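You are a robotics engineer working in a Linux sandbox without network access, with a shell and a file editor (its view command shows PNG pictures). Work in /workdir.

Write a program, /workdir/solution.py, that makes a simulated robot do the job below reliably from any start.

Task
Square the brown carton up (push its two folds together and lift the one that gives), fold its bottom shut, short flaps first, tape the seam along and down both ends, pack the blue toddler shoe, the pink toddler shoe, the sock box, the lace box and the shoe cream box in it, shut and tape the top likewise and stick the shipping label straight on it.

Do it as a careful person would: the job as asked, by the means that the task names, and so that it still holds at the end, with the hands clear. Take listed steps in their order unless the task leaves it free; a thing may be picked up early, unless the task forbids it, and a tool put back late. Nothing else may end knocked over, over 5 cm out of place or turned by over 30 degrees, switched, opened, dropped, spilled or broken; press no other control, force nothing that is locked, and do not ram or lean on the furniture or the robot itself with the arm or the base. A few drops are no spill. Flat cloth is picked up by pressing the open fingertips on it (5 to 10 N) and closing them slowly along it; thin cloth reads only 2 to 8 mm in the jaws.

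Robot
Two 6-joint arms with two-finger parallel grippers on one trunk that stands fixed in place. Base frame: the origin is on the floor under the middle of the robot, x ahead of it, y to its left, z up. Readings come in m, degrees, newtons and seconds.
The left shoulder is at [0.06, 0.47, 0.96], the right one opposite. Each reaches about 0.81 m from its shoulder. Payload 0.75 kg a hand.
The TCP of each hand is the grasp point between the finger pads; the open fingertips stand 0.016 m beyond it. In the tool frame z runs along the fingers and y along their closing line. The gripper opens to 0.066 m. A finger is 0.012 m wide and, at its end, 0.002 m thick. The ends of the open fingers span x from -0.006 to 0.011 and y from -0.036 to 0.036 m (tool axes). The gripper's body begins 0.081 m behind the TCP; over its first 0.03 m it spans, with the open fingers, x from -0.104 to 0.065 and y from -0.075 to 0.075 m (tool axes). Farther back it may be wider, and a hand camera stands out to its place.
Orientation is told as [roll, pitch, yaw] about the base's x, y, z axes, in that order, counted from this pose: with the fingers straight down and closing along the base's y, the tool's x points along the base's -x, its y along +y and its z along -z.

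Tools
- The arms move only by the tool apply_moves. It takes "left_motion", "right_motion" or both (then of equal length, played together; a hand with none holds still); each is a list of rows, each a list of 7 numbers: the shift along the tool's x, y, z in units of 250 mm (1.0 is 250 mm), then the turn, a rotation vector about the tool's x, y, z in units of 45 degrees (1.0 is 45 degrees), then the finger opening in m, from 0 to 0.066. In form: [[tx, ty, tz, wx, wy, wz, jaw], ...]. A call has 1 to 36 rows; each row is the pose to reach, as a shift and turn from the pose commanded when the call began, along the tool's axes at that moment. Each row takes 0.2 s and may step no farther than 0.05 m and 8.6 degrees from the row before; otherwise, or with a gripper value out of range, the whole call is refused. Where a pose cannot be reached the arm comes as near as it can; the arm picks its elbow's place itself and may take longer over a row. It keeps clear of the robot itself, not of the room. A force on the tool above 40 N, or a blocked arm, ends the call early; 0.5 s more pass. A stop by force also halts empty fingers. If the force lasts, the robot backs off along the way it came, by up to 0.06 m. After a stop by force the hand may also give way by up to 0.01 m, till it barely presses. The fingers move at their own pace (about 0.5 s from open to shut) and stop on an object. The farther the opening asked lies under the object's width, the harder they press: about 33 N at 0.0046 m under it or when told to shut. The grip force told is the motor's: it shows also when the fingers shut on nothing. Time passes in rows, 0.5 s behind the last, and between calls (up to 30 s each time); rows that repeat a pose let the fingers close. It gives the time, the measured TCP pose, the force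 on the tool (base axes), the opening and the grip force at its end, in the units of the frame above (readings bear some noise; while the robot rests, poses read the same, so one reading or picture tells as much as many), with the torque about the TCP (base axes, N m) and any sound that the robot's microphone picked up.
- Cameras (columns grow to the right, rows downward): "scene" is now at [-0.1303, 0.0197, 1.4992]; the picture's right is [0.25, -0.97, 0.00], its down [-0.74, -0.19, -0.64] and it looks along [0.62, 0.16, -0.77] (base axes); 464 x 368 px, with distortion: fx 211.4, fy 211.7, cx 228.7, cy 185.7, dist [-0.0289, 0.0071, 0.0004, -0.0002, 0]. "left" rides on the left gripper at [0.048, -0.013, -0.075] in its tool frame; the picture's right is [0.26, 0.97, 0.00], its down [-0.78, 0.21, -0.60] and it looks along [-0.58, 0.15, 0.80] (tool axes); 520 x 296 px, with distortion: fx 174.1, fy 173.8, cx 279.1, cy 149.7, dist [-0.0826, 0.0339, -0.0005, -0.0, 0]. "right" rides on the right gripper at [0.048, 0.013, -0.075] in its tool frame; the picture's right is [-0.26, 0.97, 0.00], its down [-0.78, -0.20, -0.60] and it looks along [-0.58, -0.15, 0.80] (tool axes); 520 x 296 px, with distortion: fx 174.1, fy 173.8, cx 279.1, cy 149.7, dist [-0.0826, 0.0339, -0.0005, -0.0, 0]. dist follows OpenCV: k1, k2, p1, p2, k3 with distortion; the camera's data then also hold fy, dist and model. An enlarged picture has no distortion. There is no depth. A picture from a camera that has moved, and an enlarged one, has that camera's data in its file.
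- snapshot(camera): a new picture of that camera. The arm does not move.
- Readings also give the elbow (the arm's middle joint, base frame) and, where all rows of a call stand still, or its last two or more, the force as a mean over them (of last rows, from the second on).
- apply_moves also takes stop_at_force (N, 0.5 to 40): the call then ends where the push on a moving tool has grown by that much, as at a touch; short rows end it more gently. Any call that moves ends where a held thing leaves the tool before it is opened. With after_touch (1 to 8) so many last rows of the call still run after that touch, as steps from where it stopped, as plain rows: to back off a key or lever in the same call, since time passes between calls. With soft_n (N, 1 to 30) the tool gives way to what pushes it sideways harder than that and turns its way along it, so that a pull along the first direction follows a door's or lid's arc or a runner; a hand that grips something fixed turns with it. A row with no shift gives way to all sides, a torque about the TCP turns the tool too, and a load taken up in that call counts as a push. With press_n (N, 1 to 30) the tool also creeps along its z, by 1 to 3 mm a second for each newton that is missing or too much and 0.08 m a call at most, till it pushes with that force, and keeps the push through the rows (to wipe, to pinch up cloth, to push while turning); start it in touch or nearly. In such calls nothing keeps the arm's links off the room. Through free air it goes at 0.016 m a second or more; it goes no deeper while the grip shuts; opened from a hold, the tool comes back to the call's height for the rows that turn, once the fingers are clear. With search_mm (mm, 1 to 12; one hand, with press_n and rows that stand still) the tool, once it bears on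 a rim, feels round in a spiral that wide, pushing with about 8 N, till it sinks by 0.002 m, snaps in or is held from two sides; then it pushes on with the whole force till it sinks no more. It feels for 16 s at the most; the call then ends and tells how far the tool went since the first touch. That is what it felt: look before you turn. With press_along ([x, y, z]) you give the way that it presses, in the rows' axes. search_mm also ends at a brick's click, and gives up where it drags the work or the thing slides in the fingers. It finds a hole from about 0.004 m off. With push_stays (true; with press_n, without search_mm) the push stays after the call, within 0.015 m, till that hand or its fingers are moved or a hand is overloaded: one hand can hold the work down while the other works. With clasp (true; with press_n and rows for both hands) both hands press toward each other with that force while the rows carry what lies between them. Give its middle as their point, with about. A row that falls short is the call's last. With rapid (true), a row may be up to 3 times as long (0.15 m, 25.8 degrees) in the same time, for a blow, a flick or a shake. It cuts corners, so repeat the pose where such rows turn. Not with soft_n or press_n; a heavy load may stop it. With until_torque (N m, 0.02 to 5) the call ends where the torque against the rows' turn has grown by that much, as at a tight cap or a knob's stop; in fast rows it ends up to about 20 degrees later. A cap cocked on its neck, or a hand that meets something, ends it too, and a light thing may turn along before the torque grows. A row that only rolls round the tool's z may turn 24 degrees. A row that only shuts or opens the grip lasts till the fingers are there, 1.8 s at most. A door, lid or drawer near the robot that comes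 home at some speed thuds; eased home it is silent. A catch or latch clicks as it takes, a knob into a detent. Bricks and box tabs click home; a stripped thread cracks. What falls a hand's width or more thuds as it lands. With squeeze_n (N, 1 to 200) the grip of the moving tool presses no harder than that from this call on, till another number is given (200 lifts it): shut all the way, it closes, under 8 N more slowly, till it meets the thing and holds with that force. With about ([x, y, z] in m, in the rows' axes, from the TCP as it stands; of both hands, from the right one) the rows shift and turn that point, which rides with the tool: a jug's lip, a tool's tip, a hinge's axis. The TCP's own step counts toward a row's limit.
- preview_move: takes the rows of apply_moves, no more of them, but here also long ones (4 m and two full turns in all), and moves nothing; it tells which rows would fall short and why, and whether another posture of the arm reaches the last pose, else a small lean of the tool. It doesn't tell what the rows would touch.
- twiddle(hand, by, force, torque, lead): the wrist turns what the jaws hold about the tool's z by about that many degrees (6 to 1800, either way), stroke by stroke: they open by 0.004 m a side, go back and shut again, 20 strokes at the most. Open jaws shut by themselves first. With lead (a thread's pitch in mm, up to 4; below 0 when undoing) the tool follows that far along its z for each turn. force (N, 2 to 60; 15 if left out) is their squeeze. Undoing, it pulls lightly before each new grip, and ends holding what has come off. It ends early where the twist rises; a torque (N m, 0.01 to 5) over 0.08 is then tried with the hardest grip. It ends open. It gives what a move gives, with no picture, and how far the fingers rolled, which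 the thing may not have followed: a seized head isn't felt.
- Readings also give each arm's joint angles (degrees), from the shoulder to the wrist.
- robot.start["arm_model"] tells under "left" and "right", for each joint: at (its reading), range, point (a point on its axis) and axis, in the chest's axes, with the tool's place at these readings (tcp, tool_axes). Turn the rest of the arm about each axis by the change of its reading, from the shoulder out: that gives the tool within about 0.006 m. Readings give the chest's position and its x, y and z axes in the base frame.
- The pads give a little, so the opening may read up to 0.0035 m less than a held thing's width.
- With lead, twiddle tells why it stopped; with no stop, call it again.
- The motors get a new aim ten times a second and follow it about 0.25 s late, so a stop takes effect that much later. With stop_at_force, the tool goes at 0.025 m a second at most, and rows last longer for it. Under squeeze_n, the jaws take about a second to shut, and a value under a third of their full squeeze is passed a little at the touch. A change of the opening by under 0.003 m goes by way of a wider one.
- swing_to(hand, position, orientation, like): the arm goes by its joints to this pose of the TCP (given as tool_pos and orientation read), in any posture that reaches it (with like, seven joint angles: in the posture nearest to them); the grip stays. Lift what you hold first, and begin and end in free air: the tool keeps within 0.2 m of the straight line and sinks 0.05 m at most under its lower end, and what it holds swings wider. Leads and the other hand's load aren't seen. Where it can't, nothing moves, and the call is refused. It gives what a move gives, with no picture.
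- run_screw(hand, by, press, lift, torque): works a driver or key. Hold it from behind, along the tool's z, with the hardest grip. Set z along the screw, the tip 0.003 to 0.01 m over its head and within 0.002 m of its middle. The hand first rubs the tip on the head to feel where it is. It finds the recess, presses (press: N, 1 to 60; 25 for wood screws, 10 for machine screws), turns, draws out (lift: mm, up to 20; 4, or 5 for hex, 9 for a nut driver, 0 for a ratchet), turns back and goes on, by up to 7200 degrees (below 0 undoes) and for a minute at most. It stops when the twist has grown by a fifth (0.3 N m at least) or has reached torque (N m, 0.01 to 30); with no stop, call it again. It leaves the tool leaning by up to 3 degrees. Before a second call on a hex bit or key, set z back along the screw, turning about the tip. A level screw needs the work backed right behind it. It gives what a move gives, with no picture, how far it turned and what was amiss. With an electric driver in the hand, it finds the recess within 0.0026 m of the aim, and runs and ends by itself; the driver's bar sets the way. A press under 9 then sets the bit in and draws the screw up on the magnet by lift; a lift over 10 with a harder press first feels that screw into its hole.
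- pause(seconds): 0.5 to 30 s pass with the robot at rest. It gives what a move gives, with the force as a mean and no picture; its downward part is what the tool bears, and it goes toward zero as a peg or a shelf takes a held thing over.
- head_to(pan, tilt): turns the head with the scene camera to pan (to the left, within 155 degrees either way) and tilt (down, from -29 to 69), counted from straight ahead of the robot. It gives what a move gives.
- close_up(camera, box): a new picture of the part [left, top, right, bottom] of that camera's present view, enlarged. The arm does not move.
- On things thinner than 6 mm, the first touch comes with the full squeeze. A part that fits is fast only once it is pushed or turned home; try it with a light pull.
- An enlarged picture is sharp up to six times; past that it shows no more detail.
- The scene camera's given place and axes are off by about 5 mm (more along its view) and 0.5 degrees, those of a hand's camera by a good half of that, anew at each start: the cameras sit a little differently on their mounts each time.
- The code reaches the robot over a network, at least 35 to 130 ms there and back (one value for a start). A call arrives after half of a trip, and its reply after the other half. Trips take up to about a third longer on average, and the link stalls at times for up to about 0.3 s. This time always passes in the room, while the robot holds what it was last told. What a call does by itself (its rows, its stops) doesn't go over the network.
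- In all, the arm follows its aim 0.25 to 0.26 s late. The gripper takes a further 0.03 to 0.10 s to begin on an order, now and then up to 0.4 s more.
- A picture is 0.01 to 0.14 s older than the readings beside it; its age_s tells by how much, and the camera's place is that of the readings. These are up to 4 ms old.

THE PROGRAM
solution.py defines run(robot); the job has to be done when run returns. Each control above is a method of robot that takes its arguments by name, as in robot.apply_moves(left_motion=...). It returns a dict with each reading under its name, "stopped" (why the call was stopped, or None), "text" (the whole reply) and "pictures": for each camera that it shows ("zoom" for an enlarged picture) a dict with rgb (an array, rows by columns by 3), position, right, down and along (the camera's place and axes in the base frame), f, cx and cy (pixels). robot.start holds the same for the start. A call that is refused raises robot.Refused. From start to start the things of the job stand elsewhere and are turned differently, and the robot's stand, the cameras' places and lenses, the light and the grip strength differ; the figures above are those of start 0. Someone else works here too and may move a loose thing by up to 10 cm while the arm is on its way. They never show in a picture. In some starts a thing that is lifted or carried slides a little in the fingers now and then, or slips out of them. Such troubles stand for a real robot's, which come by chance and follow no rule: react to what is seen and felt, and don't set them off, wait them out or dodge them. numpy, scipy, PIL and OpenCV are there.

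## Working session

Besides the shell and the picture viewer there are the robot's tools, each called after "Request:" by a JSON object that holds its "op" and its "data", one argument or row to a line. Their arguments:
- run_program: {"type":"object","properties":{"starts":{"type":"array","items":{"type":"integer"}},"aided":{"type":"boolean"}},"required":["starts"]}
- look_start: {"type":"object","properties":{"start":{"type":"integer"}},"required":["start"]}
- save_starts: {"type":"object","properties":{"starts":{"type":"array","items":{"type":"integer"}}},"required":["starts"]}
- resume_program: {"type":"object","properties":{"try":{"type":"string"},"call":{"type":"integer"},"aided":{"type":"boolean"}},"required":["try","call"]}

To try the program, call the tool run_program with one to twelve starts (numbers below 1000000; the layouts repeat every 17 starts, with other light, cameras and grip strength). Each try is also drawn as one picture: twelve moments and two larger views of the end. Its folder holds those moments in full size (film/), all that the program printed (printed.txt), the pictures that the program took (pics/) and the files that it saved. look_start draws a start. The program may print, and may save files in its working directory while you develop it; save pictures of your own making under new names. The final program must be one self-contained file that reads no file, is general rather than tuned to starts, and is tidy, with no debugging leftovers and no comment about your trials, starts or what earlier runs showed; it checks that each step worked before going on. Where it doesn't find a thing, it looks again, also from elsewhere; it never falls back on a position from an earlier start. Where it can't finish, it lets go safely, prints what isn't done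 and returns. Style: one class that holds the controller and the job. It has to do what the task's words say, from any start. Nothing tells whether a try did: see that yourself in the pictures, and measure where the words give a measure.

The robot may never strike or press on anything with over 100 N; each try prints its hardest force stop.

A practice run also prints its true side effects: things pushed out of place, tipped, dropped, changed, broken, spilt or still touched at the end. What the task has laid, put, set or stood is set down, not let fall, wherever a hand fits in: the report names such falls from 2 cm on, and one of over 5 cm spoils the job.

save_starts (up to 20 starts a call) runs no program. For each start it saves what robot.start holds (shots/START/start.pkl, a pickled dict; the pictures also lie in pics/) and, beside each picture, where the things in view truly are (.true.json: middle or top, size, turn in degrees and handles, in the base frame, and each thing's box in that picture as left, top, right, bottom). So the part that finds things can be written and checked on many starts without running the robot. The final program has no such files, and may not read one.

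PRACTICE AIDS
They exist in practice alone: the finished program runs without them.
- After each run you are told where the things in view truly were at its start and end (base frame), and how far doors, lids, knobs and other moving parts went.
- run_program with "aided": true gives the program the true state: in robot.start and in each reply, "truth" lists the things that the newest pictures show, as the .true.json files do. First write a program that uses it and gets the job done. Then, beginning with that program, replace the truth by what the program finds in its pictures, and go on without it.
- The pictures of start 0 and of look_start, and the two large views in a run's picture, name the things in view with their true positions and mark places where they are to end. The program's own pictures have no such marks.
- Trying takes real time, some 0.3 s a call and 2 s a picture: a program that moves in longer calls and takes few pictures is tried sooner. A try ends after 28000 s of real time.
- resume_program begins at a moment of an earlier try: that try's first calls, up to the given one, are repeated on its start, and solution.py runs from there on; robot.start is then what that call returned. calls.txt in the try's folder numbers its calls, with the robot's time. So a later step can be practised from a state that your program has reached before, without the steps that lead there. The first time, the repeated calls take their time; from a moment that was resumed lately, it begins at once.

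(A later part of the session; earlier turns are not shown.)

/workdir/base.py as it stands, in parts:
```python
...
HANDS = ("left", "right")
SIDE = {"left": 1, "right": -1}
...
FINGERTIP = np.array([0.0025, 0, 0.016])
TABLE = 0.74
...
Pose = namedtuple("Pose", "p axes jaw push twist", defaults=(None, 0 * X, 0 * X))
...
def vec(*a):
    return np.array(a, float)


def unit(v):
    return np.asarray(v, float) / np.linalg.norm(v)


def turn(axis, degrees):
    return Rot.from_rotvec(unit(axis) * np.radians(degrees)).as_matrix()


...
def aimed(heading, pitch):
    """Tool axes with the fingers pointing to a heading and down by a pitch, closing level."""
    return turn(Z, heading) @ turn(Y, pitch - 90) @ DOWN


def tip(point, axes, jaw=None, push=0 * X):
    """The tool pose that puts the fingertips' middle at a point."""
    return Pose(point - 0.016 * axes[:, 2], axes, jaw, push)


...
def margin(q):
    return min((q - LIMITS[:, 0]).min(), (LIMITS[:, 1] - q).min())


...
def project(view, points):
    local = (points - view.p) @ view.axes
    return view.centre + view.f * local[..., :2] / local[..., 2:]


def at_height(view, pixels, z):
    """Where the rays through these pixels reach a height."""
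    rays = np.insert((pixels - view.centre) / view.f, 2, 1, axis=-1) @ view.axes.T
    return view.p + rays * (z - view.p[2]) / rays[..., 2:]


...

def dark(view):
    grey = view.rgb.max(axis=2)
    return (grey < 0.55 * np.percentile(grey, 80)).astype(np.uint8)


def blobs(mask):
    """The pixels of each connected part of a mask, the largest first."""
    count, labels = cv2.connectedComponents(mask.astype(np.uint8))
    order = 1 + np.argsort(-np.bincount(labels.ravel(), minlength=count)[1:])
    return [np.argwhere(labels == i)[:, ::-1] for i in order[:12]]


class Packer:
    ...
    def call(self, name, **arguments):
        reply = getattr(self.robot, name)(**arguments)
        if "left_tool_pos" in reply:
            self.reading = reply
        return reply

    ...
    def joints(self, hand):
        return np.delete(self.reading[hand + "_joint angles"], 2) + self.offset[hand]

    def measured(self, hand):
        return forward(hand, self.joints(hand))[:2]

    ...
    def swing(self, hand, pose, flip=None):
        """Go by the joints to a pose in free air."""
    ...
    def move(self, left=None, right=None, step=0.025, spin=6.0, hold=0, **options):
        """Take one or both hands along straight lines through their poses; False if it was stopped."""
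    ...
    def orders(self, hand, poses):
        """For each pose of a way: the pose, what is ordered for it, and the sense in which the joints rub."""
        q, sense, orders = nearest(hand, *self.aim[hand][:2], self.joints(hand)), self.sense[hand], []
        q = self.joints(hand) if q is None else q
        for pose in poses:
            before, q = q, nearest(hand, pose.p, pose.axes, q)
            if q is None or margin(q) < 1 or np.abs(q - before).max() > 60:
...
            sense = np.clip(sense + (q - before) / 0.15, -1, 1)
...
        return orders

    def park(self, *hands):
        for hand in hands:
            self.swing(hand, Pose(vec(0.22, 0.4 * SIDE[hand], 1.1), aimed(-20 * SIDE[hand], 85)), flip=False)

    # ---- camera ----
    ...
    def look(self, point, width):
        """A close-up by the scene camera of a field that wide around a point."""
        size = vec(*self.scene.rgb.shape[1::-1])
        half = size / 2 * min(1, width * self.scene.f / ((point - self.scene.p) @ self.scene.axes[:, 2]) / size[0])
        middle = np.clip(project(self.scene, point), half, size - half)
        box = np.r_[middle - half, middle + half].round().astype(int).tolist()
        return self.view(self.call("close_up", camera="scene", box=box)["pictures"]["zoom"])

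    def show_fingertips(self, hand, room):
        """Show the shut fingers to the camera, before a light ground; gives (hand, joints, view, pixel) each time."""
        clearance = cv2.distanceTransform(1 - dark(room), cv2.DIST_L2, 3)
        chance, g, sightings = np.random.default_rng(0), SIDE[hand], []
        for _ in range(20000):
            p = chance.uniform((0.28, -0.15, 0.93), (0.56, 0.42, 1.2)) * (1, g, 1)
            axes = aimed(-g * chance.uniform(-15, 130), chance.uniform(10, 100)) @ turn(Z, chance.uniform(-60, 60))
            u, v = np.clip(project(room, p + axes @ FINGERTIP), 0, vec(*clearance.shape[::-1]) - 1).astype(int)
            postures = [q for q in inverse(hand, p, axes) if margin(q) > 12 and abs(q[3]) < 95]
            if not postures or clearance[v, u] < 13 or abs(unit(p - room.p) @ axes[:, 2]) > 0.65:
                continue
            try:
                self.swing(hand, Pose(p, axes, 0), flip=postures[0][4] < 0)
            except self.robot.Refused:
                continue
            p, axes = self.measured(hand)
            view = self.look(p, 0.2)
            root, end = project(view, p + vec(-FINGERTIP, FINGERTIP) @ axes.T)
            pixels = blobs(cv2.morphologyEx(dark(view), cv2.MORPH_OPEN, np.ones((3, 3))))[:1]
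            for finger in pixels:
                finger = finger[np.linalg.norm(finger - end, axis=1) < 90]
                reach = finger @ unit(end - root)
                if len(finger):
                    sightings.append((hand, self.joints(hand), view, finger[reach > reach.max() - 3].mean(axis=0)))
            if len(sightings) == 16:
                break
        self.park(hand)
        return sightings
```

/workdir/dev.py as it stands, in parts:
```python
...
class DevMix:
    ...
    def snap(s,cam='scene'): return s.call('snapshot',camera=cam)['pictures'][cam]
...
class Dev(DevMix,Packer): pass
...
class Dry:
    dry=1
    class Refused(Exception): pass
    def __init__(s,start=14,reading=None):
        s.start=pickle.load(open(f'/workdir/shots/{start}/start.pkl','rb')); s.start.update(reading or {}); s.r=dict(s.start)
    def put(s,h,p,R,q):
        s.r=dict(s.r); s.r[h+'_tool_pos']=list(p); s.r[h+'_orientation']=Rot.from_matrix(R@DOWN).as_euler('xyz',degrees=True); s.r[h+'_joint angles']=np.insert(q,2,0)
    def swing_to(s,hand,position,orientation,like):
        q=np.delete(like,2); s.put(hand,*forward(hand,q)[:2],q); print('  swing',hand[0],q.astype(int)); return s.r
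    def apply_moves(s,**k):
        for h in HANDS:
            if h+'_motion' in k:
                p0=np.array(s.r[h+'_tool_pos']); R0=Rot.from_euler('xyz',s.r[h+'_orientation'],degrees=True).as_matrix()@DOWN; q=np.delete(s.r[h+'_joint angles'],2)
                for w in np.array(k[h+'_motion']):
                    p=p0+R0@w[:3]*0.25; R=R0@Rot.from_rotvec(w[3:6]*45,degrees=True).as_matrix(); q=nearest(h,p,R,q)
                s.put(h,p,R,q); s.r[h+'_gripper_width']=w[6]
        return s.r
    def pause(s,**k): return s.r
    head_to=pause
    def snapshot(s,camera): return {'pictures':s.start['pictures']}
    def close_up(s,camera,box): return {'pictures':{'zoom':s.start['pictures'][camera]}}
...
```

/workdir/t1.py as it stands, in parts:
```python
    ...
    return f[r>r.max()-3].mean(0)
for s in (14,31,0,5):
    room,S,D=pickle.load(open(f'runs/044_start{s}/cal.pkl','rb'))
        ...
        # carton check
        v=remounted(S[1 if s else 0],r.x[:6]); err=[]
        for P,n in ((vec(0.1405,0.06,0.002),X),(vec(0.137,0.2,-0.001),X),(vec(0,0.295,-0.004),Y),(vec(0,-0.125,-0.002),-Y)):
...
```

View /workdir/pics/a.png

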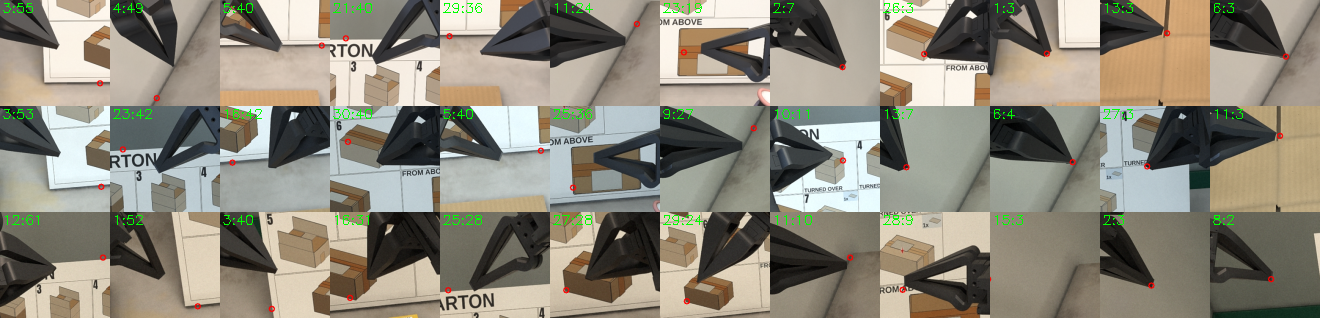

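```bash
cd /workdir && python3 - <<'E'
s=open('base.py').read()
s=s[:s.index("    def show_fingertips")]+'''    def fingertip(self, hand):
        """A close-up of the shut fingers and the pixel of their tip."""
        p, axes = self.measured(hand)
        view = self.look(p, 0.22)
        root, end = project(view, p + vec(0 * X, FINGERTIP * Z) @ axes.T)
        grey = cv2.medianBlur(view.rgb.max(axis=2), 3)
        near = cv2.circle(np.zeros_like(grey), end.astype(int), 90, 1, -1) > 0
        finger = blobs(opened(near & (grey <= np.percentile(grey[near], [2, 75]).mean()), 3))[0]
        reach = finger @ unit(end - root)
        last = reach > reach.max() - 12
        return view, finger[last].mean(axis=0) + (reach.max() - reach[last].mean()) * unit(end - root)

    def show_fingertips(self, hand, room):
        """Show the shut fingers to the camera over plain parts of the bench, in many postures."""
        grey = cv2.GaussianBlur(np.log(room.rgb.max(axis=2) + 5.0), None, 0.8)
        plain = (np.hypot(*np.gradient(grey)) < 0.07) & (grey > np.percentile(grey, 90) - 0.45)
        clearance = cv2.distanceTransform(plain.astype(np.uint8), cv2.DIST_L2, 3)
        chance, g, sightings = np.random.default_rng(0), SIDE[hand], []
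        self.move(**{hand: Pose(vec(0.35, 0.25 * g, 1.05), aimed(-30 * g, 70), 0)}, step=0.04)
        for _ in range(20000):
            p = chance.uniform((0.22, -0.2, 0.87), (0.55, 0.42, 1.1)) * (1, g, 1)
            axes = aimed(-g * chance.uniform(-30, 150), chance.uniform(25, 100)) @ turn(Z, chance.uniform(-50, 50))
            u, v = project(room, p + axes @ FINGERTIP).astype(int)
            ground = at_height(room, vec(u, v), TABLE)
            if clearance[v, u] < 8 or ground[0] > 0.66 or ground[1] > 0.62 or unit(p - room.p) @ axes[:, 2] > 0.7:
                continue
            try:
                self.move(**{hand: Pose(p, axes)}, step=0.035, spin=7)
                sightings.append((hand, self.joints(hand), *self.fingertip(hand)))
            except (RuntimeError, IndexError, self.robot.Refused):
                continue
            if len(sightings) == 16:
                break
        self.park(hand)
        return sightings
'''
s=s.replace('''        for hand in hands:
            self.swing(hand, Pose(vec(0.22, 0.4 * SIDE[hand], 1.1), aimed(-20 * SIDE[hand], 85)), flip=False)
''','''        """Raise the hands out of the camera's view of the bench."""
        for hand in hands:
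            self.swing(hand, Pose(vec(0.32, 0.4 * SIDE[hand], 1.24), aimed(-15 * SIDE[hand], 50)), flip=False)
''')
a=s.index("def dark(view)"); e=s.index("def blobs")
s=s[:a]+'''def opened(mask, size):
    """A mask without the parts that are thinner than size."""
    return cv2.morphologyEx(mask.astype(np.uint8), cv2.MORPH_OPEN, np.ones((size, size))) > 0


'''+s[e:]
s=s.replace("margin(q) < 1 or np.abs(q - before).max() > 60","margin(q) < 3 or np.abs(q - before).max() > 40")
open('base.py','w').write(s)
s=open('dev.py').read()
s=s.replace("    head_to=pause\n","    def head_to(s,**k): return dict(s.r,pictures=s.start['pictures'])\n")
open('dev.py','w').write(s)
E
cat > solution.py <<'E'
import sys
sys.path.insert(0,'/workdir')
from dev import *
def run(robot):
    b=Dev(robot); b.park(*HANDS); b.call('head_to',pan=3,tilt=50); b.scene=b.view(b.snap()); room=b.look(vec(0.4,0,0.74),9)
    S=[b.look(vec(0.45,y,0.74),0.62) for y in (0.5,0.1,-0.3)]
    D=b.show_fingertips('left',room)+b.show_fingertips('right',room)
    pickle.dump((room,S,D),open('cal.pkl','wb')); print(len(D))
if __name__=='__main__': run(Dry())
E
python3 solution.py 2>&1| tail -3; rm cal.pkl
```

```text
  swing l [ 15 -34  93   0  80   0]
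  swing r [ 15 -34  93   0  80   0]
32
```

Request:
{"op": "run_program", "data": {
  "starts": [14,1,5],
  "aided": true
}}

```text
start 14: the program ran to its end; ended at 117 s after 76 calls; force stops 0; side effects: none; picture: runs/045_start14/film.png
truly, at the start (base frame, m): blue toddler shoe middle [0.444, -0.457, 0.781], turned 1.0 degrees; brown carton inside top [0.405, 0.13, 0.828], turned -90.0 degrees; pink toddler shoe middle [0.594, -0.331, 0.781], turned -108.0 degrees; sock box middle [0.459, -0.301, 0.756], turned 68.0 degrees; lace box middle [0.327, -0.352, 0.752], turned -81.0 degrees; shoe cream box middle [0.485, -0.392, 0.757], turned -89.0 degrees; shipping label middle [0.685, 0.235, 0.815], turned -90.0 degrees; brown carton back bottom flap middle [0.356, -0.04, 0.752], turned to 0.0 degrees (shut 90.0, open 0.0); brown carton front bottom flap middle [0.356, 0.13, 0.742], turned to 0.0 degrees (shut 90.0, open 0.0); brown carton right wall middle [0.455, -0.08, 0.745], turned to 2.0 degrees (shut 90.0, open 0.0); brown carton right bottom flap middle [0.36, -0.08, 0.745], turned to -0.0 degrees (shut 90.0, open 0.0); brown carton left bottom flap middle [0.36, 0.17, 0.749], turned to 0.0 degrees (shut 90.0, open 0.0); brown carton back wall middle [0.455, -0.04, 0.752], turned to 178.0 degrees (shut 90.0, open 0.0); brown carton left wall middle [0.455, 0.17, 0.749], turned to 2.0 degrees (shut 90.0, open 0.0); brown carton back top flap middle [0.554, -0.04, 0.752], turned to 0.0 degrees (shut 90.0, open 0.0); brown carton front top flap middle [0.554, 0.13, 0.742], turned to 0.0 degrees (shut 90.0, open 0.0)
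truly, at the end (base frame, m): blue toddler shoe middle [0.444, -0.457, 0.781], turned 1.0 degrees; brown carton inside top [0.405, 0.13, 0.828], turned -90.0 degrees; pink toddler shoe middle [0.594, -0.331, 0.781], turned -108.0 degrees; sock box middle [0.459, -0.301, 0.756], turned 68.0 degrees; lace box middle [0.327, -0.352, 0.752], turned -81.0 degrees; shoe cream box middle [0.485, -0.392, 0.757], turned -89.0 degrees; shipping label middle [0.685, 0.235, 0.815], turned -90.0 degrees
truly, parts that move: brown carton back bottom flap turns from 90 (shut) to 0 (open) degrees: 0 at the start, 0 to 0 on the way, 0 at the end; brown carton front bottom flap turns from 90 (shut) to 0 (open) degrees: 0 at the start, 0 to 0 on the way, 0 at the end; brown carton right wall turns from 90 (shut) to 0 (open) degrees: 2 at the start, 2 to 2 on the way, 2 at the end; brown carton right bottom flap turns from 90 (shut) to 0 (open) degrees: -0 at the start, -0 to -0 on the way, -0 at the end; brown carton left bottom flap turns from 90 (shut) to 0 (open) degrees: 0 at the start, 0 to 0 on the way, 0 at the end; brown carton back wall turns from 90 (shut) to 0 (open) degrees: 178 at the start, 178 to 178 on the way, 178 at the end; brown carton left wall turns from 90 (shut) to 0 (open) degrees: 2 at the start, 2 to 2 on the way, 2 at the end; brown carton back top flap turns from 90 (shut) to 0 (open) degrees: 0 at the start, 0 to 0 on the way, 0 at the end
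32

start 1: the program ran to its end; ended at 112 s after 76 calls; force stops 0; side effects: none; picture: runs/045_start1/film.png
truly, at the start (base frame, m): blue toddler shoe middle [0.373, -0.159, 0.781], turned -20.0 degrees; brown carton inside top [0.351, 0.189, 0.828], turned -88.0 degrees; pink toddler shoe middle [0.283, -0.278, 0.781], turned 12.0 degrees; sock box middle [0.482, -0.303, 0.756], turned -18.0 degrees; lace box middle [0.216, -0.105, 0.752], turned 5.0 degrees; shoe cream box middle [0.247, -0.392, 0.757], turned 7.0 degrees; shipping label middle [0.605, 0.219, 0.815], turned -90.0 degrees; brown carton back bottom flap middle [0.307, 0.017, 0.752], turned to 0.0 degrees (shut 90.0, open 0.0); brown carton back wall middle [0.406, 0.021, 0.752], turned to 178.0 degrees (shut 90.0, open 0.0); brown carton left bottom flap middle [0.304, 0.227, 0.749], turned to 0.0 degrees (shut 90.0, open 0.0); brown carton front bottom flap middle [0.301, 0.187, 0.742], turned to 0.0 degrees (shut 90.0, open 0.0); brown carton back top flap middle [0.505, 0.024, 0.752], turned to 0.0 degrees (shut 90.0, open 0.0); brown carton left wall middle [0.399, 0.231, 0.749], turned to 2.0 degrees (shut 90.0, open 0.0); brown carton left top flap middle [0.494, 0.234, 0.749], turned to 0.0 degrees (shut 90.0, open 0.0); brown carton front top flap middle [0.499, 0.194, 0.742], turned to 0.0 degrees (shut 90.0, open 0.0); carton leaflet middle [0.689, -0.114, 0.873], turned -82.0 degrees
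truly, at the end (base frame, m): blue toddler shoe middle [0.373, -0.159, 0.781], turned -20.0 degrees; brown carton inside top [0.351, 0.189, 0.828], turned -88.0 degrees; pink toddler shoe middle [0.283, -0.278, 0.781], turned 12.0 degrees; sock box middle [0.482, -0.303, 0.756], turned -18.0 degrees; lace box middle [0.216, -0.105, 0.752], turned 5.0 degrees; shoe cream box middle [0.247, -0.392, 0.757], turned 7.0 degrees; shipping label middle [0.605, 0.219, 0.815], turned -90.0 degrees
truly, parts that move: brown carton back bottom flap turns from 90 (shut) to 0 (open) degrees: 0 at the start, 0 to 0 on the way, 0 at the end; brown carton back wall turns from 90 (shut) to 0 (open) degrees: 178 at the start, 178 to 178 on the way, 178 at the end; brown carton left bottom flap turns from 90 (shut) to 0 (open) degrees: 0 at the start, 0 to 0 on the way, 0 at the end; brown carton front bottom flap turns from 90 (shut) to 0 (open) degrees: 0 at the start, 0 to 0 on the way, 0 at the end; brown carton back top flap turns from 90 (shut) to 0 (open) degrees: 0 at the start, 0 to 0 on the way, 0 at the end; brown carton left wall turns from 90 (shut) to 0 (open) degrees: 2 at the start, 2 to 2 on the way, 2 at the end; brown carton left top flap turns from 90 (shut) to 0 (open) degrees: 0 at the start, 0 to 0 on the way, 0 at the end; brown carton front top flap turns from 90 (shut) to 0 (open) degrees: 0 at the start, 0 to 0 on the way, 0 at the end
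32

start 5: the program ran to its end; ended at 101 s after 76 calls; force stops 0; side effects: none; picture: runs/045_start5/film.png
truly, at the start (base frame, m): blue toddler shoe middle [0.448, -0.239, 0.781], turned -15.0 degrees; brown carton inside top [0.302, 0.15, 0.828], turned -100.0 degrees; pink toddler shoe middle [0.497, -0.408, 0.781], turned -12.0 degrees; sock box middle [0.275, -0.193, 0.756], turned -127.0 degrees; lace box middle [0.562, -0.118, 0.752], turned 93.0 degrees; shoe cream box middle [0.253, -0.393, 0.757], turned -78.0 degrees; shipping label middle [0.608, 0.234, 0.815], turned -89.0 degrees; brown carton front bottom flap middle [0.253, 0.158, 0.742], turned to 0.0 degrees (shut 90.0, open 0.0); brown carton left bottom flap middle [0.264, 0.197, 0.749], turned to 0.0 degrees (shut 90.0, open 0.0); brown carton left wall middle [0.357, 0.181, 0.749], turned to 2.0 degrees (shut 90.0, open 0.0); brown carton back bottom flap middle [0.224, -0.009, 0.752], turned to 0.0 degrees (shut 90.0, open 0.0); brown carton back wall middle [0.322, -0.026, 0.752], turned to 178.0 degrees (shut 90.0, open 0.0); brown carton left top flap middle [0.451, 0.165, 0.749], turned to 0.0 degrees (shut 90.0, open 0.0); brown carton back top flap middle [0.419, -0.043, 0.752], turned to 0.0 degrees (shut 90.0, open 0.0); brown carton front top flap middle [0.448, 0.125, 0.742], turned to 0.0 degrees (shut 90.0, open 0.0)
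truly, at the end (base frame, m): blue toddler shoe middle [0.448, -0.239, 0.781], turned -15.0 degrees; brown carton inside top [0.302, 0.15, 0.828], turned -100.0 degrees; pink toddler shoe middle [0.497, -0.408, 0.781], turned -12.0 degrees; sock box middle [0.275, -0.193, 0.756], turned -127.0 degrees; lace box middle [0.562, -0.118, 0.752], turned 93.0 degrees; shoe cream box middle [0.253, -0.393, 0.757], turned -78.0 degrees; shipping label middle [0.608, 0.234, 0.815], turned -89.0 degrees
truly, parts that move: brown carton front bottom flap turns from 90 (shut) to 0 (open) degrees: 0 at the start, 0 to 0 on the way, 0 at the end; brown carton left bottom flap turns from 90 (shut) to 0 (open) degrees: 0 at the start, 0 to 0 on the way, 0 at the end; brown carton left wall turns from 90 (shut) to 0 (open) degrees: 2 at the start, 2 to 2 on the way, 2 at the end; brown carton back bottom flap turns from 90 (shut) to 0 (open) degrees: 0 at the start, 0 to 0 on the way, 0 at the end; brown carton back wall turns from 90 (shut) to 0 (open) degrees: 178 at the start, 178 to 178 on the way, 178 at the end; brown carton left top flap turns from 90 (shut) to 0 (open) degrees: 0 at the start, 0 to 0 on the way, 0 at the end; brown carton back top flap turns from 90 (shut) to 0 (open) degrees: 0 at the start, 0 to 0 on the way, 0 at the end; brown carton front top flap turns from 90 (shut) to 0 (open) degrees: 0 at the start, 0 to 0 on the way, 0 at the end
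32
```

```bash
cd /workdir && sed -i -e 's/044_/045_/; s/(14,31,0,5)/(14,1,5)/; /D=\[(h,q,v,tipof/d; s/S\[1 if s else 0\]/S[1]/' t1.py && python3 t1.py
```

```text
14 0 1.6 4.3 -3.8 -0.5 -0.4 -0.6 -2.1 -0.0 -0.0 3.6 3.8 0.6 -0.3 0.1 0.5 0.6 0.6 -0.1 0.6 | res 0.59 0 edges [-3.  -4.7  3.8 -2.5]
14 1 1.9 2.1 -5.0 -0.7 -0.4 -0.6 -2.0 -0.1 0.8 3.7 4.0 0.6 -0.3 0.8 0.6 0.6 0.7 -0.1 -0.6 0.1 -1.0 -0.1 -2.1 0.0 0.0 | res 0.43 0 edges [-5.2 -6.7  4.3 -2.5]
14 2 4.0 2.3 -6.0 -0.7 -0.6 -0.6 -1.9 0.0 0.4 3.2 3.7 0.7 0.0 0.0 0.5 0.9 1.0 -0.3 -1.8 -1.0 -0.5 -0.2 -0.2 0.0 0.0 | res 0.39 0 edges [-7.  -8.7  4.  -2.5]
14 3 1.4 4.2 -4.5 -0.4 -0.3 -0.4 -1.8 -0.0 0.1 3.6 3.5 0.4 -0.4 -0.0 0.5 0.5 0.7 -0.2 1.1 2.4 1.5 1.7 -1.0 -0.9 -1.0 | res 0.55 0 edges [-1.5 -2.2  3.5 -1.5]
1 0 3.2 5.1 15.9 -0.3 -0.4 0.2 -0.9 -0.3 0.9 2.3 -0.4 -0.6 0.2 0.2 1.6 0.2 -0.4 -0.0 0.6 | res 0.69 1 edges [-2.5 -3.5  0.3 -0.2]
1 1 3.8 5.9 15.2 -0.3 -0.4 0.3 -0.9 -0.9 0.8 2.5 -0.5 -0.6 -0.5 0.2 1.8 0.1 -0.1 -0.1 0.7 0.4 0.3 0.7 -2.4 0.0 0.0 | res 0.62 1 edges [-2.5 -3.2  0.   0.5]
1 2 3.8 4.0 14.7 -0.5 -0.4 0.3 -0.8 -0.2 0.9 2.1 -0.2 -0.5 0.0 0.5 1.4 0.3 0.3 0.3 -0.2 -0.6 -0.4 -0.6 -0.6 0.0 0.0 | res 0.51 1 edges [-4.2 -4.7 -0.2  0.5]
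1 3 3.3 6.3 13.1 -0.1 -0.4 0.3 -0.6 -0.3 0.6 2.6 -0.6 -0.6 -0.1 0.1 1.7 0.1 -0.3 -0.2 1.7 0.3 3.6 2.3 -0.1 -1.6 0.3 | res 0.63 1 edges [2.5 2.  2.  0.3]
5 0 9.5 6.1 -14.7 0.1 -0.1 -0.1 -0.9 -0.1 -0.2 0.9 2.2 1.1 0.0 0.2 -1.7 -0.6 -0.9 -0.1 0.1 | res 0.48 2 edges [-1.2 -2.7  3.   0. ]
5 1 10.0 4.3 -15.8 -0.0 -0.1 0.0 -0.9 -0.2 0.4 1.2 2.5 1.0 -0.2 0.9 -1.3 -0.3 -0.8 -0.1 -0.3 0.1 -0.9 0.9 -1.3 0.0 0.0 | res 0.57 2 edges [-1.7 -3.2  3.3  0.3]
5 2 9.3 4.4 -15.5 0.0 -0.1 -0.1 -1.0 -0.1 -0.3 0.9 2.6 1.1 0.0 0.1 -2.0 -0.6 -0.3 0.1 -0.4 -0.3 -0.3 -0.5 -0.2 0.0 0.0 | res 0.52 2 edges [-1.2 -2.7  3.5  0. ]
5 3 8.8 5.7 -15.1 0.2 -0.1 0.1 -0.7 -0.1 -0.3 0.9 2.1 1.0 -0.1 0.2 -1.7 -0.7 -0.8 -0.0 0.6 1.7 1.9 0.7 0.0 0.1 -0.3 | res 0.49 2 edges [ 0.5 -0.5  4.5 -0.7]
```

```bash
cd /workdir && ls && cat base.py
```

```text
__pycache__
an1.py
an2.py
an3.py
an4.py
base.py
base_old.py
dev.py
exp25.py
exp26.py
exp29.py
exp32.py
exp33.py
exp34.py
exp38.py
lay.py
lib.py
mont.py
pics
runs
shots
solution.py
start0
t1.py
t2.py
from collections import namedtuple

import cv2
import numpy as np
from scipy.optimize import least_squares
from scipy.spatial.transform import Rotation as Rot

X, Y, Z = np.eye(3)
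DOWN = np.diag([-1.0, 1.0, -1.0])
HANDS = ("left", "right")
SIDE = {"left": 1, "right": -1}
LIMITS = np.array([[-175, 175], [-104, 70], [2, 178], [-175, 175], [-105, 126], [-175, 175.0]])
STIFFNESS = np.array([72, 300, 250, 70, 110, 20.0])
FRICTION = np.array([0.33, 0, 0.45, 0.18, 0.13, 0.35])
FINGERTIP = np.array([0.0025, 0, 0.016])
TABLE = 0.74

# Where a hand is to be, how wide its jaws are, and the force with which it pushes there.
Pose = namedtuple("Pose", "p axes jaw push twist", defaults=(None, 0 * X, 0 * X))
# A picture with its camera's place, axes, focal length and centre.
View = namedtuple("View", "rgb p axes f centre")


def vec(*a):
    return np.array(a, float)


def unit(v):
    return np.asarray(v, float) / np.linalg.norm(v)


def turn(axis, degrees):
    return Rot.from_rotvec(unit(axis) * np.radians(degrees)).as_matrix()


def angle_between(a, b):
    return np.degrees(Rot.from_matrix(a.T @ b).magnitude())


def cs(degrees):
    return np.cos(np.radians(degrees)), np.sin(np.radians(degrees))


def frame(along, closing):
    """Tool axes with the fingers along one direction, closing as nearly as can be along another."""
    z = unit(along)
    y = unit(closing - z * (closing @ z))
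    return np.column_stack([np.cross(y, z), y, z])


def aimed(heading, pitch):
    """Tool axes with the fingers pointing to a heading and down by a pitch, closing level."""
    return turn(Z, heading) @ turn(Y, pitch - 90) @ DOWN


def tip(point, axes, jaw=None, push=0 * X):
    """The tool pose that puts the fingertips' middle at a point."""
    return Pose(point - 0.016 * axes[:, 2], axes, jaw, push)


def forward(hand, q):
    """Tool place, tool axes and each joint's (point, axis) at these joint angles."""
    g = SIDE[hand]
    p, axes, joints = vec(0.06, 0.47 * g, 0.96), np.eye(3), []
    links = (0 * X, vec(0.06, 0, 0.3), 0.2 * X, 0.1 * X, 0.1 * X, 0.1 * X)
    for a, axis, link in zip(q - vec(0, 0, 90, 0, 0, 0), (-g * Z, Y, Y, -g * X, Y, -g * X), links):
        joints.append((p, axes @ axis))
        axes = axes @ turn(axis, a)
        p = p + axes @ link
    return p, axes @ turn(Y, -90) @ DOWN, joints


def inverse(hand, p, axes):
    """The two wrist postures that reach a tool pose; none if it is too far."""
    g = SIDE[hand]
    w = p - 0.2 * axes[:, 2] - vec(0.06, 0.47 * g, 0.96)
    d = np.linalg.norm(w)
    if not 0.05 < d < 0.604:
        return []
    waist = np.degrees(np.arctan2(w[1], w[0]))
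    upper = np.degrees(np.arccos(w[2] / d) - np.arccos((0.0036 + d * d) / (0.6119 * d)))
    fore = upper + 90 - np.degrees(np.arccos((0.1836 - d * d) / 0.18356))
    wrist = (turn(Z, waist) @ turn(Y, fore)).T @ axes @ DOWN @ turn(Y, 90)
    pitch = np.degrees(np.arccos(np.clip(wrist[0, 0], -1, 1)))
    return [vec(-g * waist, upper - 11.31, fore + 101.31 - upper,
                -g * np.degrees(np.arctan2(s * wrist[1, 0], -s * wrist[2, 0])), s * pitch,
                -g * np.degrees(np.arctan2(s * wrist[0, 1], s * wrist[0, 2]))) for s in (1, -1)]


def margin(q):
    return min((q - LIMITS[:, 0]).min(), (LIMITS[:, 1] - q).min())


def nearest(hand, p, axes, q):
    """The posture for a tool pose that follows on from q, or None."""
    return min(inverse(hand, p, axes), key=lambda s: np.abs(s - q).sum(), default=None)


def lag(hand, q, sense, pose):
    """How far the soft joints, rubbing in this sense, stay behind their orders under this pose's push."""
    p, axes, joints = forward(hand, q)
    lever = vec(*[np.cross(p - 0.12 * axes[:, 2] - point, axis)[2] for point, axis in joints])
    torque = vec(*[axis @ (np.cross(p - point, pose.push) + pose.twist) for point, axis in joints])
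    rub = FRICTION + vec(0, 1.2 * abs(lever[1]), 0, 0, 0, 0)
    return sense * rub - 2 * lever + np.degrees(torque / STIFFNESS)


def project(view, points):
    local = (points - view.p) @ view.axes
    return view.centre + view.f * local[..., :2] / local[..., 2:]


def at_height(view, pixels, z):
    """Where the rays through these pixels reach a height."""
    rays = np.insert((pixels - view.centre) / view.f, 2, 1, axis=-1) @ view.axes.T
    return view.p + rays * (z - view.p[2]) / rays[..., 2:]


def remounted(view, error):
    """The view of a camera that sits off by this shift (mm) and turn (degrees)."""
    return view._replace(p=view.p + view.axes @ error[:3] / 1000,
                         axes=view.axes @ Rot.from_rotvec(error[3:], degrees=True).as_matrix())


def opened(mask, size):
    """A mask without the parts that are thinner than size."""
    return cv2.morphologyEx(mask.astype(np.uint8), cv2.MORPH_OPEN, np.ones((size, size))) > 0


def blobs(mask):
    """The pixels of each connected part of a mask, the largest first."""
    count, labels = cv2.connectedComponents(mask.astype(np.uint8))
    order = 1 + np.argsort(-np.bincount(labels.ravel(), minlength=count)[1:])
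    return [np.argwhere(labels == i)[:, ::-1] for i in order[:12]]


class Packer:
    def __init__(self, robot):
        self.robot = robot
        self.reading = robot.start
        self.offset = {h: np.zeros(6) for h in HANDS}
        self.mount = np.zeros(6)
        self.scene = self.view(robot.start["pictures"]["scene"])
        self.sent = {h: self.as_read(h) for h in HANDS}
        self.aim = {h: Pose(*self.measured(h), 0.066) for h in HANDS}
        self.sense = {h: np.zeros(6) for h in HANDS}

    # ---- arms ----

    def call(self, name, **arguments):
        reply = getattr(self.robot, name)(**arguments)
        if "left_tool_pos" in reply:
            self.reading = reply
        return reply

    def as_read(self, hand):
        axes = Rot.from_euler("xyz", self.reading[hand + "_orientation"], degrees=True).as_matrix()
        return np.array(self.reading[hand + "_tool_pos"]), axes @ DOWN

    def joints(self, hand):
        return np.delete(self.reading[hand + "_joint angles"], 2) + self.offset[hand]

    def measured(self, hand):
        return forward(hand, self.joints(hand))[:2]

    def force(self, hand):
        return np.array(self.reading[hand + "_wrist_force"])

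    def width(self, hand):
        return self.reading[hand + "_gripper_width"]

    def order(self, hand, q, sense, pose):
        """The tool pose to ask for so that the joints truly come to rest at q."""
        return forward(hand, q - self.offset[hand] + lag(hand, q, sense, pose))[:2]

    def went_through(self, reply):
        """Whether a motion ran to its end; a hand that was cut short goes on from where it is."""
        short = [h for h in HANDS if reply["stopped"] or any(k.startswith(h + " hand out of reach") for k in reply)]
        for h in short:
            self.sent[h] = self.as_read(h)
            self.aim[h] = Pose(*self.measured(h), self.aim[h].jaw)
        return not short

    def swing(self, hand, pose, flip=None):
        """Go by the joints to a pose in free air."""
        postures = [q for q in inverse(hand, pose.p, pose.axes) if margin(q) > 2 and flip in (None, q[4] < 0)]
        if not postures:
            raise RuntimeError(f"the {hand} arm cannot reach {np.round(pose.p, 3)}")
        q = min(postures, key=lambda s: np.abs(s - self.joints(hand)).sum())
        if pose.jaw not in (None, self.aim[hand].jaw):
            self.grip(hand, pose.jaw)
        self.sense[hand] = np.sign(q - self.joints(hand))
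        p, axes = self.order(hand, q, self.sense[hand], pose)
        reply = self.call("swing_to", hand=hand, position=p.tolist(), like=np.insert(q, 2, 0).tolist(),
                          orientation=Rot.from_matrix(axes @ DOWN).as_euler("xyz", degrees=True).tolist())
        self.sent[hand], self.aim[hand] = (p, axes), pose._replace(jaw=self.aim[hand].jaw)
        return self.went_through(reply)

    def grip(self, hand, jaw, **options):
        return self.move(**{hand: self.aim[hand]._replace(jaw=jaw)}, **options)

    def shifted(self, hand, shift, **changes):
        return self.aim[hand]._replace(p=self.aim[hand].p + shift, **changes)

    def move(self, left=None, right=None, step=0.025, spin=6.0, hold=0, **options):
        """Take one or both hands along straight lines through their poses; False if it was stopped."""
        ways = {h: w if isinstance(w, list) else [w] for h, w in zip(HANDS, (left, right)) if w is not None}
        rows = {h: [self.aim[h]] for h in ways}
        for i in range(max(map(len, ways.values()))):
            legs = {h: (rows[h][-1], w[min(i, len(w) - 1)]) for h, w in ways.items()}
            count = max(max(np.linalg.norm(b.p - a.p) / step, angle_between(a.axes, b.axes) / spin,
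                            np.linalg.norm(b.push - a.push) / 3) for a, b in legs.values())
            for h, (a, b) in legs.items():
                change = Rot.from_matrix(a.axes.T @ b.axes)
                rows[h] += [Pose(a.p + t * (b.p - a.p), a.axes @ (change ** t).as_matrix(),
                                 a.jaw if b.jaw is None else b.jaw, a.push + t * (b.push - a.push),
                                 a.twist + t * (b.twist - a.twist))
                            for t in np.linspace(0, 1, int(count) + 2)[1:]]
        orders = {h: self.orders(h, rows[h][1:] + rows[h][-1:] * hold) for h in ways}
        for first in range(0, max(map(len, orders.values())), 36):
            motions = {}
            for h in ways:
                part, (p0, axes0) = orders[h][first:first + 36], self.sent[h]
                motions[h + "_motion"] = [
                    np.r_[axes0.T @ (p - p0) / 0.25, Rot.from_matrix(axes0.T @ axes).as_rotvec(degrees=True) / 45,
                          pose.jaw].tolist() for pose, (p, axes), _ in part]
                self.aim[h], self.sent[h], self.sense[h] = part[-1]
            if not self.went_through(self.call("apply_moves", **motions, **options)):
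                return False
        return True

    def orders(self, hand, poses):
        """For each pose of a way: the pose, what is ordered for it, and the sense in which the joints rub."""
        q, sense, orders = nearest(hand, *self.aim[hand][:2], self.joints(hand)), self.sense[hand], []
        q = self.joints(hand) if q is None else q
        for pose in poses:
            before, q = q, nearest(hand, pose.p, pose.axes, q)
            if q is None or margin(q) < 3 or np.abs(q - before).max() > 40:
                raise RuntimeError(f"the {hand} arm cannot follow its way at {np.round(pose.p, 3)} {np.round(before)} {q}")
            sense = np.clip(sense + (q - before) / 0.15, -1, 1)
            orders.append((pose, self.order(hand, q, sense, pose), sense))
        return orders

    def park(self, *hands):
        """Raise the hands out of the camera's view of the bench."""
        for hand in hands:
            self.swing(hand, Pose(vec(0.32, 0.4 * SIDE[hand], 1.24), aimed(-15 * SIDE[hand], 50)), flip=False)

    # ---- camera ----

    def view(self, picture):
        axes = Rot.from_matrix(np.column_stack([picture[k] for k in ("right", "down", "along")])).as_matrix()
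        view = View(picture["rgb"], vec(*picture["position"]), axes, picture["f"], vec(picture["cx"], picture["cy"]))
        return remounted(view, self.mount)

    def look(self, point, width):
        """A close-up by the scene camera of a field that wide around a point."""
        size = vec(*self.scene.rgb.shape[1::-1])
        half = size / 2 * min(1, width * self.scene.f / ((point - self.scene.p) @ self.scene.axes[:, 2]) / size[0])
        middle = np.clip(project(self.scene, point), half, size - half)
        box = np.r_[middle - half, middle + half].round().astype(int).tolist()
        return self.view(self.call("close_up", camera="scene", box=box)["pictures"]["zoom"])

    def fingertip(self, hand):
        """A close-up of the shut fingers and the pixel of their tip."""
        p, axes = self.measured(hand)
        view = self.look(p, 0.22)
        root, end = project(view, p + vec(0 * X, FINGERTIP * Z) @ axes.T)
        grey = cv2.medianBlur(view.rgb.max(axis=2), 3)
        near = cv2.circle(np.zeros_like(grey), end.astype(int), 90, 1, -1) > 0
        finger = blobs(opened(near & (grey <= np.percentile(grey[near], [2, 75]).mean()), 3))[0]
        reach = finger @ unit(end - root)
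        last = reach > reach.max() - 12
        return view, finger[last].mean(axis=0) + (reach.max() - reach[last].mean()) * unit(end - root)

    def show_fingertips(self, hand, room):
        """Show the shut fingers to the camera over plain parts of the bench, in many postures."""
        grey = cv2.GaussianBlur(np.log(room.rgb.max(axis=2) + 5.0), None, 0.8)
        plain = (np.hypot(*np.gradient(grey)) < 0.07) & (grey > np.percentile(grey, 90) - 0.45)
        clearance = cv2.distanceTransform(plain.astype(np.uint8), cv2.DIST_L2, 3)
        chance, g, sightings = np.random.default_rng(0), SIDE[hand], []
        self.move(**{hand: Pose(vec(0.35, 0.25 * g, 1.05), aimed(-30 * g, 70), 0)}, step=0.04)
        for _ in range(20000):
            p = chance.uniform((0.22, -0.2, 0.87), (0.55, 0.42, 1.1)) * (1, g, 1)
            axes = aimed(-g * chance.uniform(-30, 150), chance.uniform(25, 100)) @ turn(Z, chance.uniform(-50, 50))
            u, v = project(room, p + axes @ FINGERTIP).astype(int)
            ground = at_height(room, vec(u, v), TABLE)
            if clearance[v, u] < 8 or ground[0] > 0.66 or ground[1] > 0.62 or unit(p - room.p) @ axes[:, 2] > 0.7:
                continue
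            try:
                self.move(**{hand: Pose(p, axes)}, step=0.035, spin=7)
                sightings.append((hand, self.joints(hand), *self.fingertip(hand)))
            except (RuntimeError, IndexError, self.robot.Refused):
                continue
            if len(sightings) == 16:
                break
        self.park(hand)
        return sightings
```

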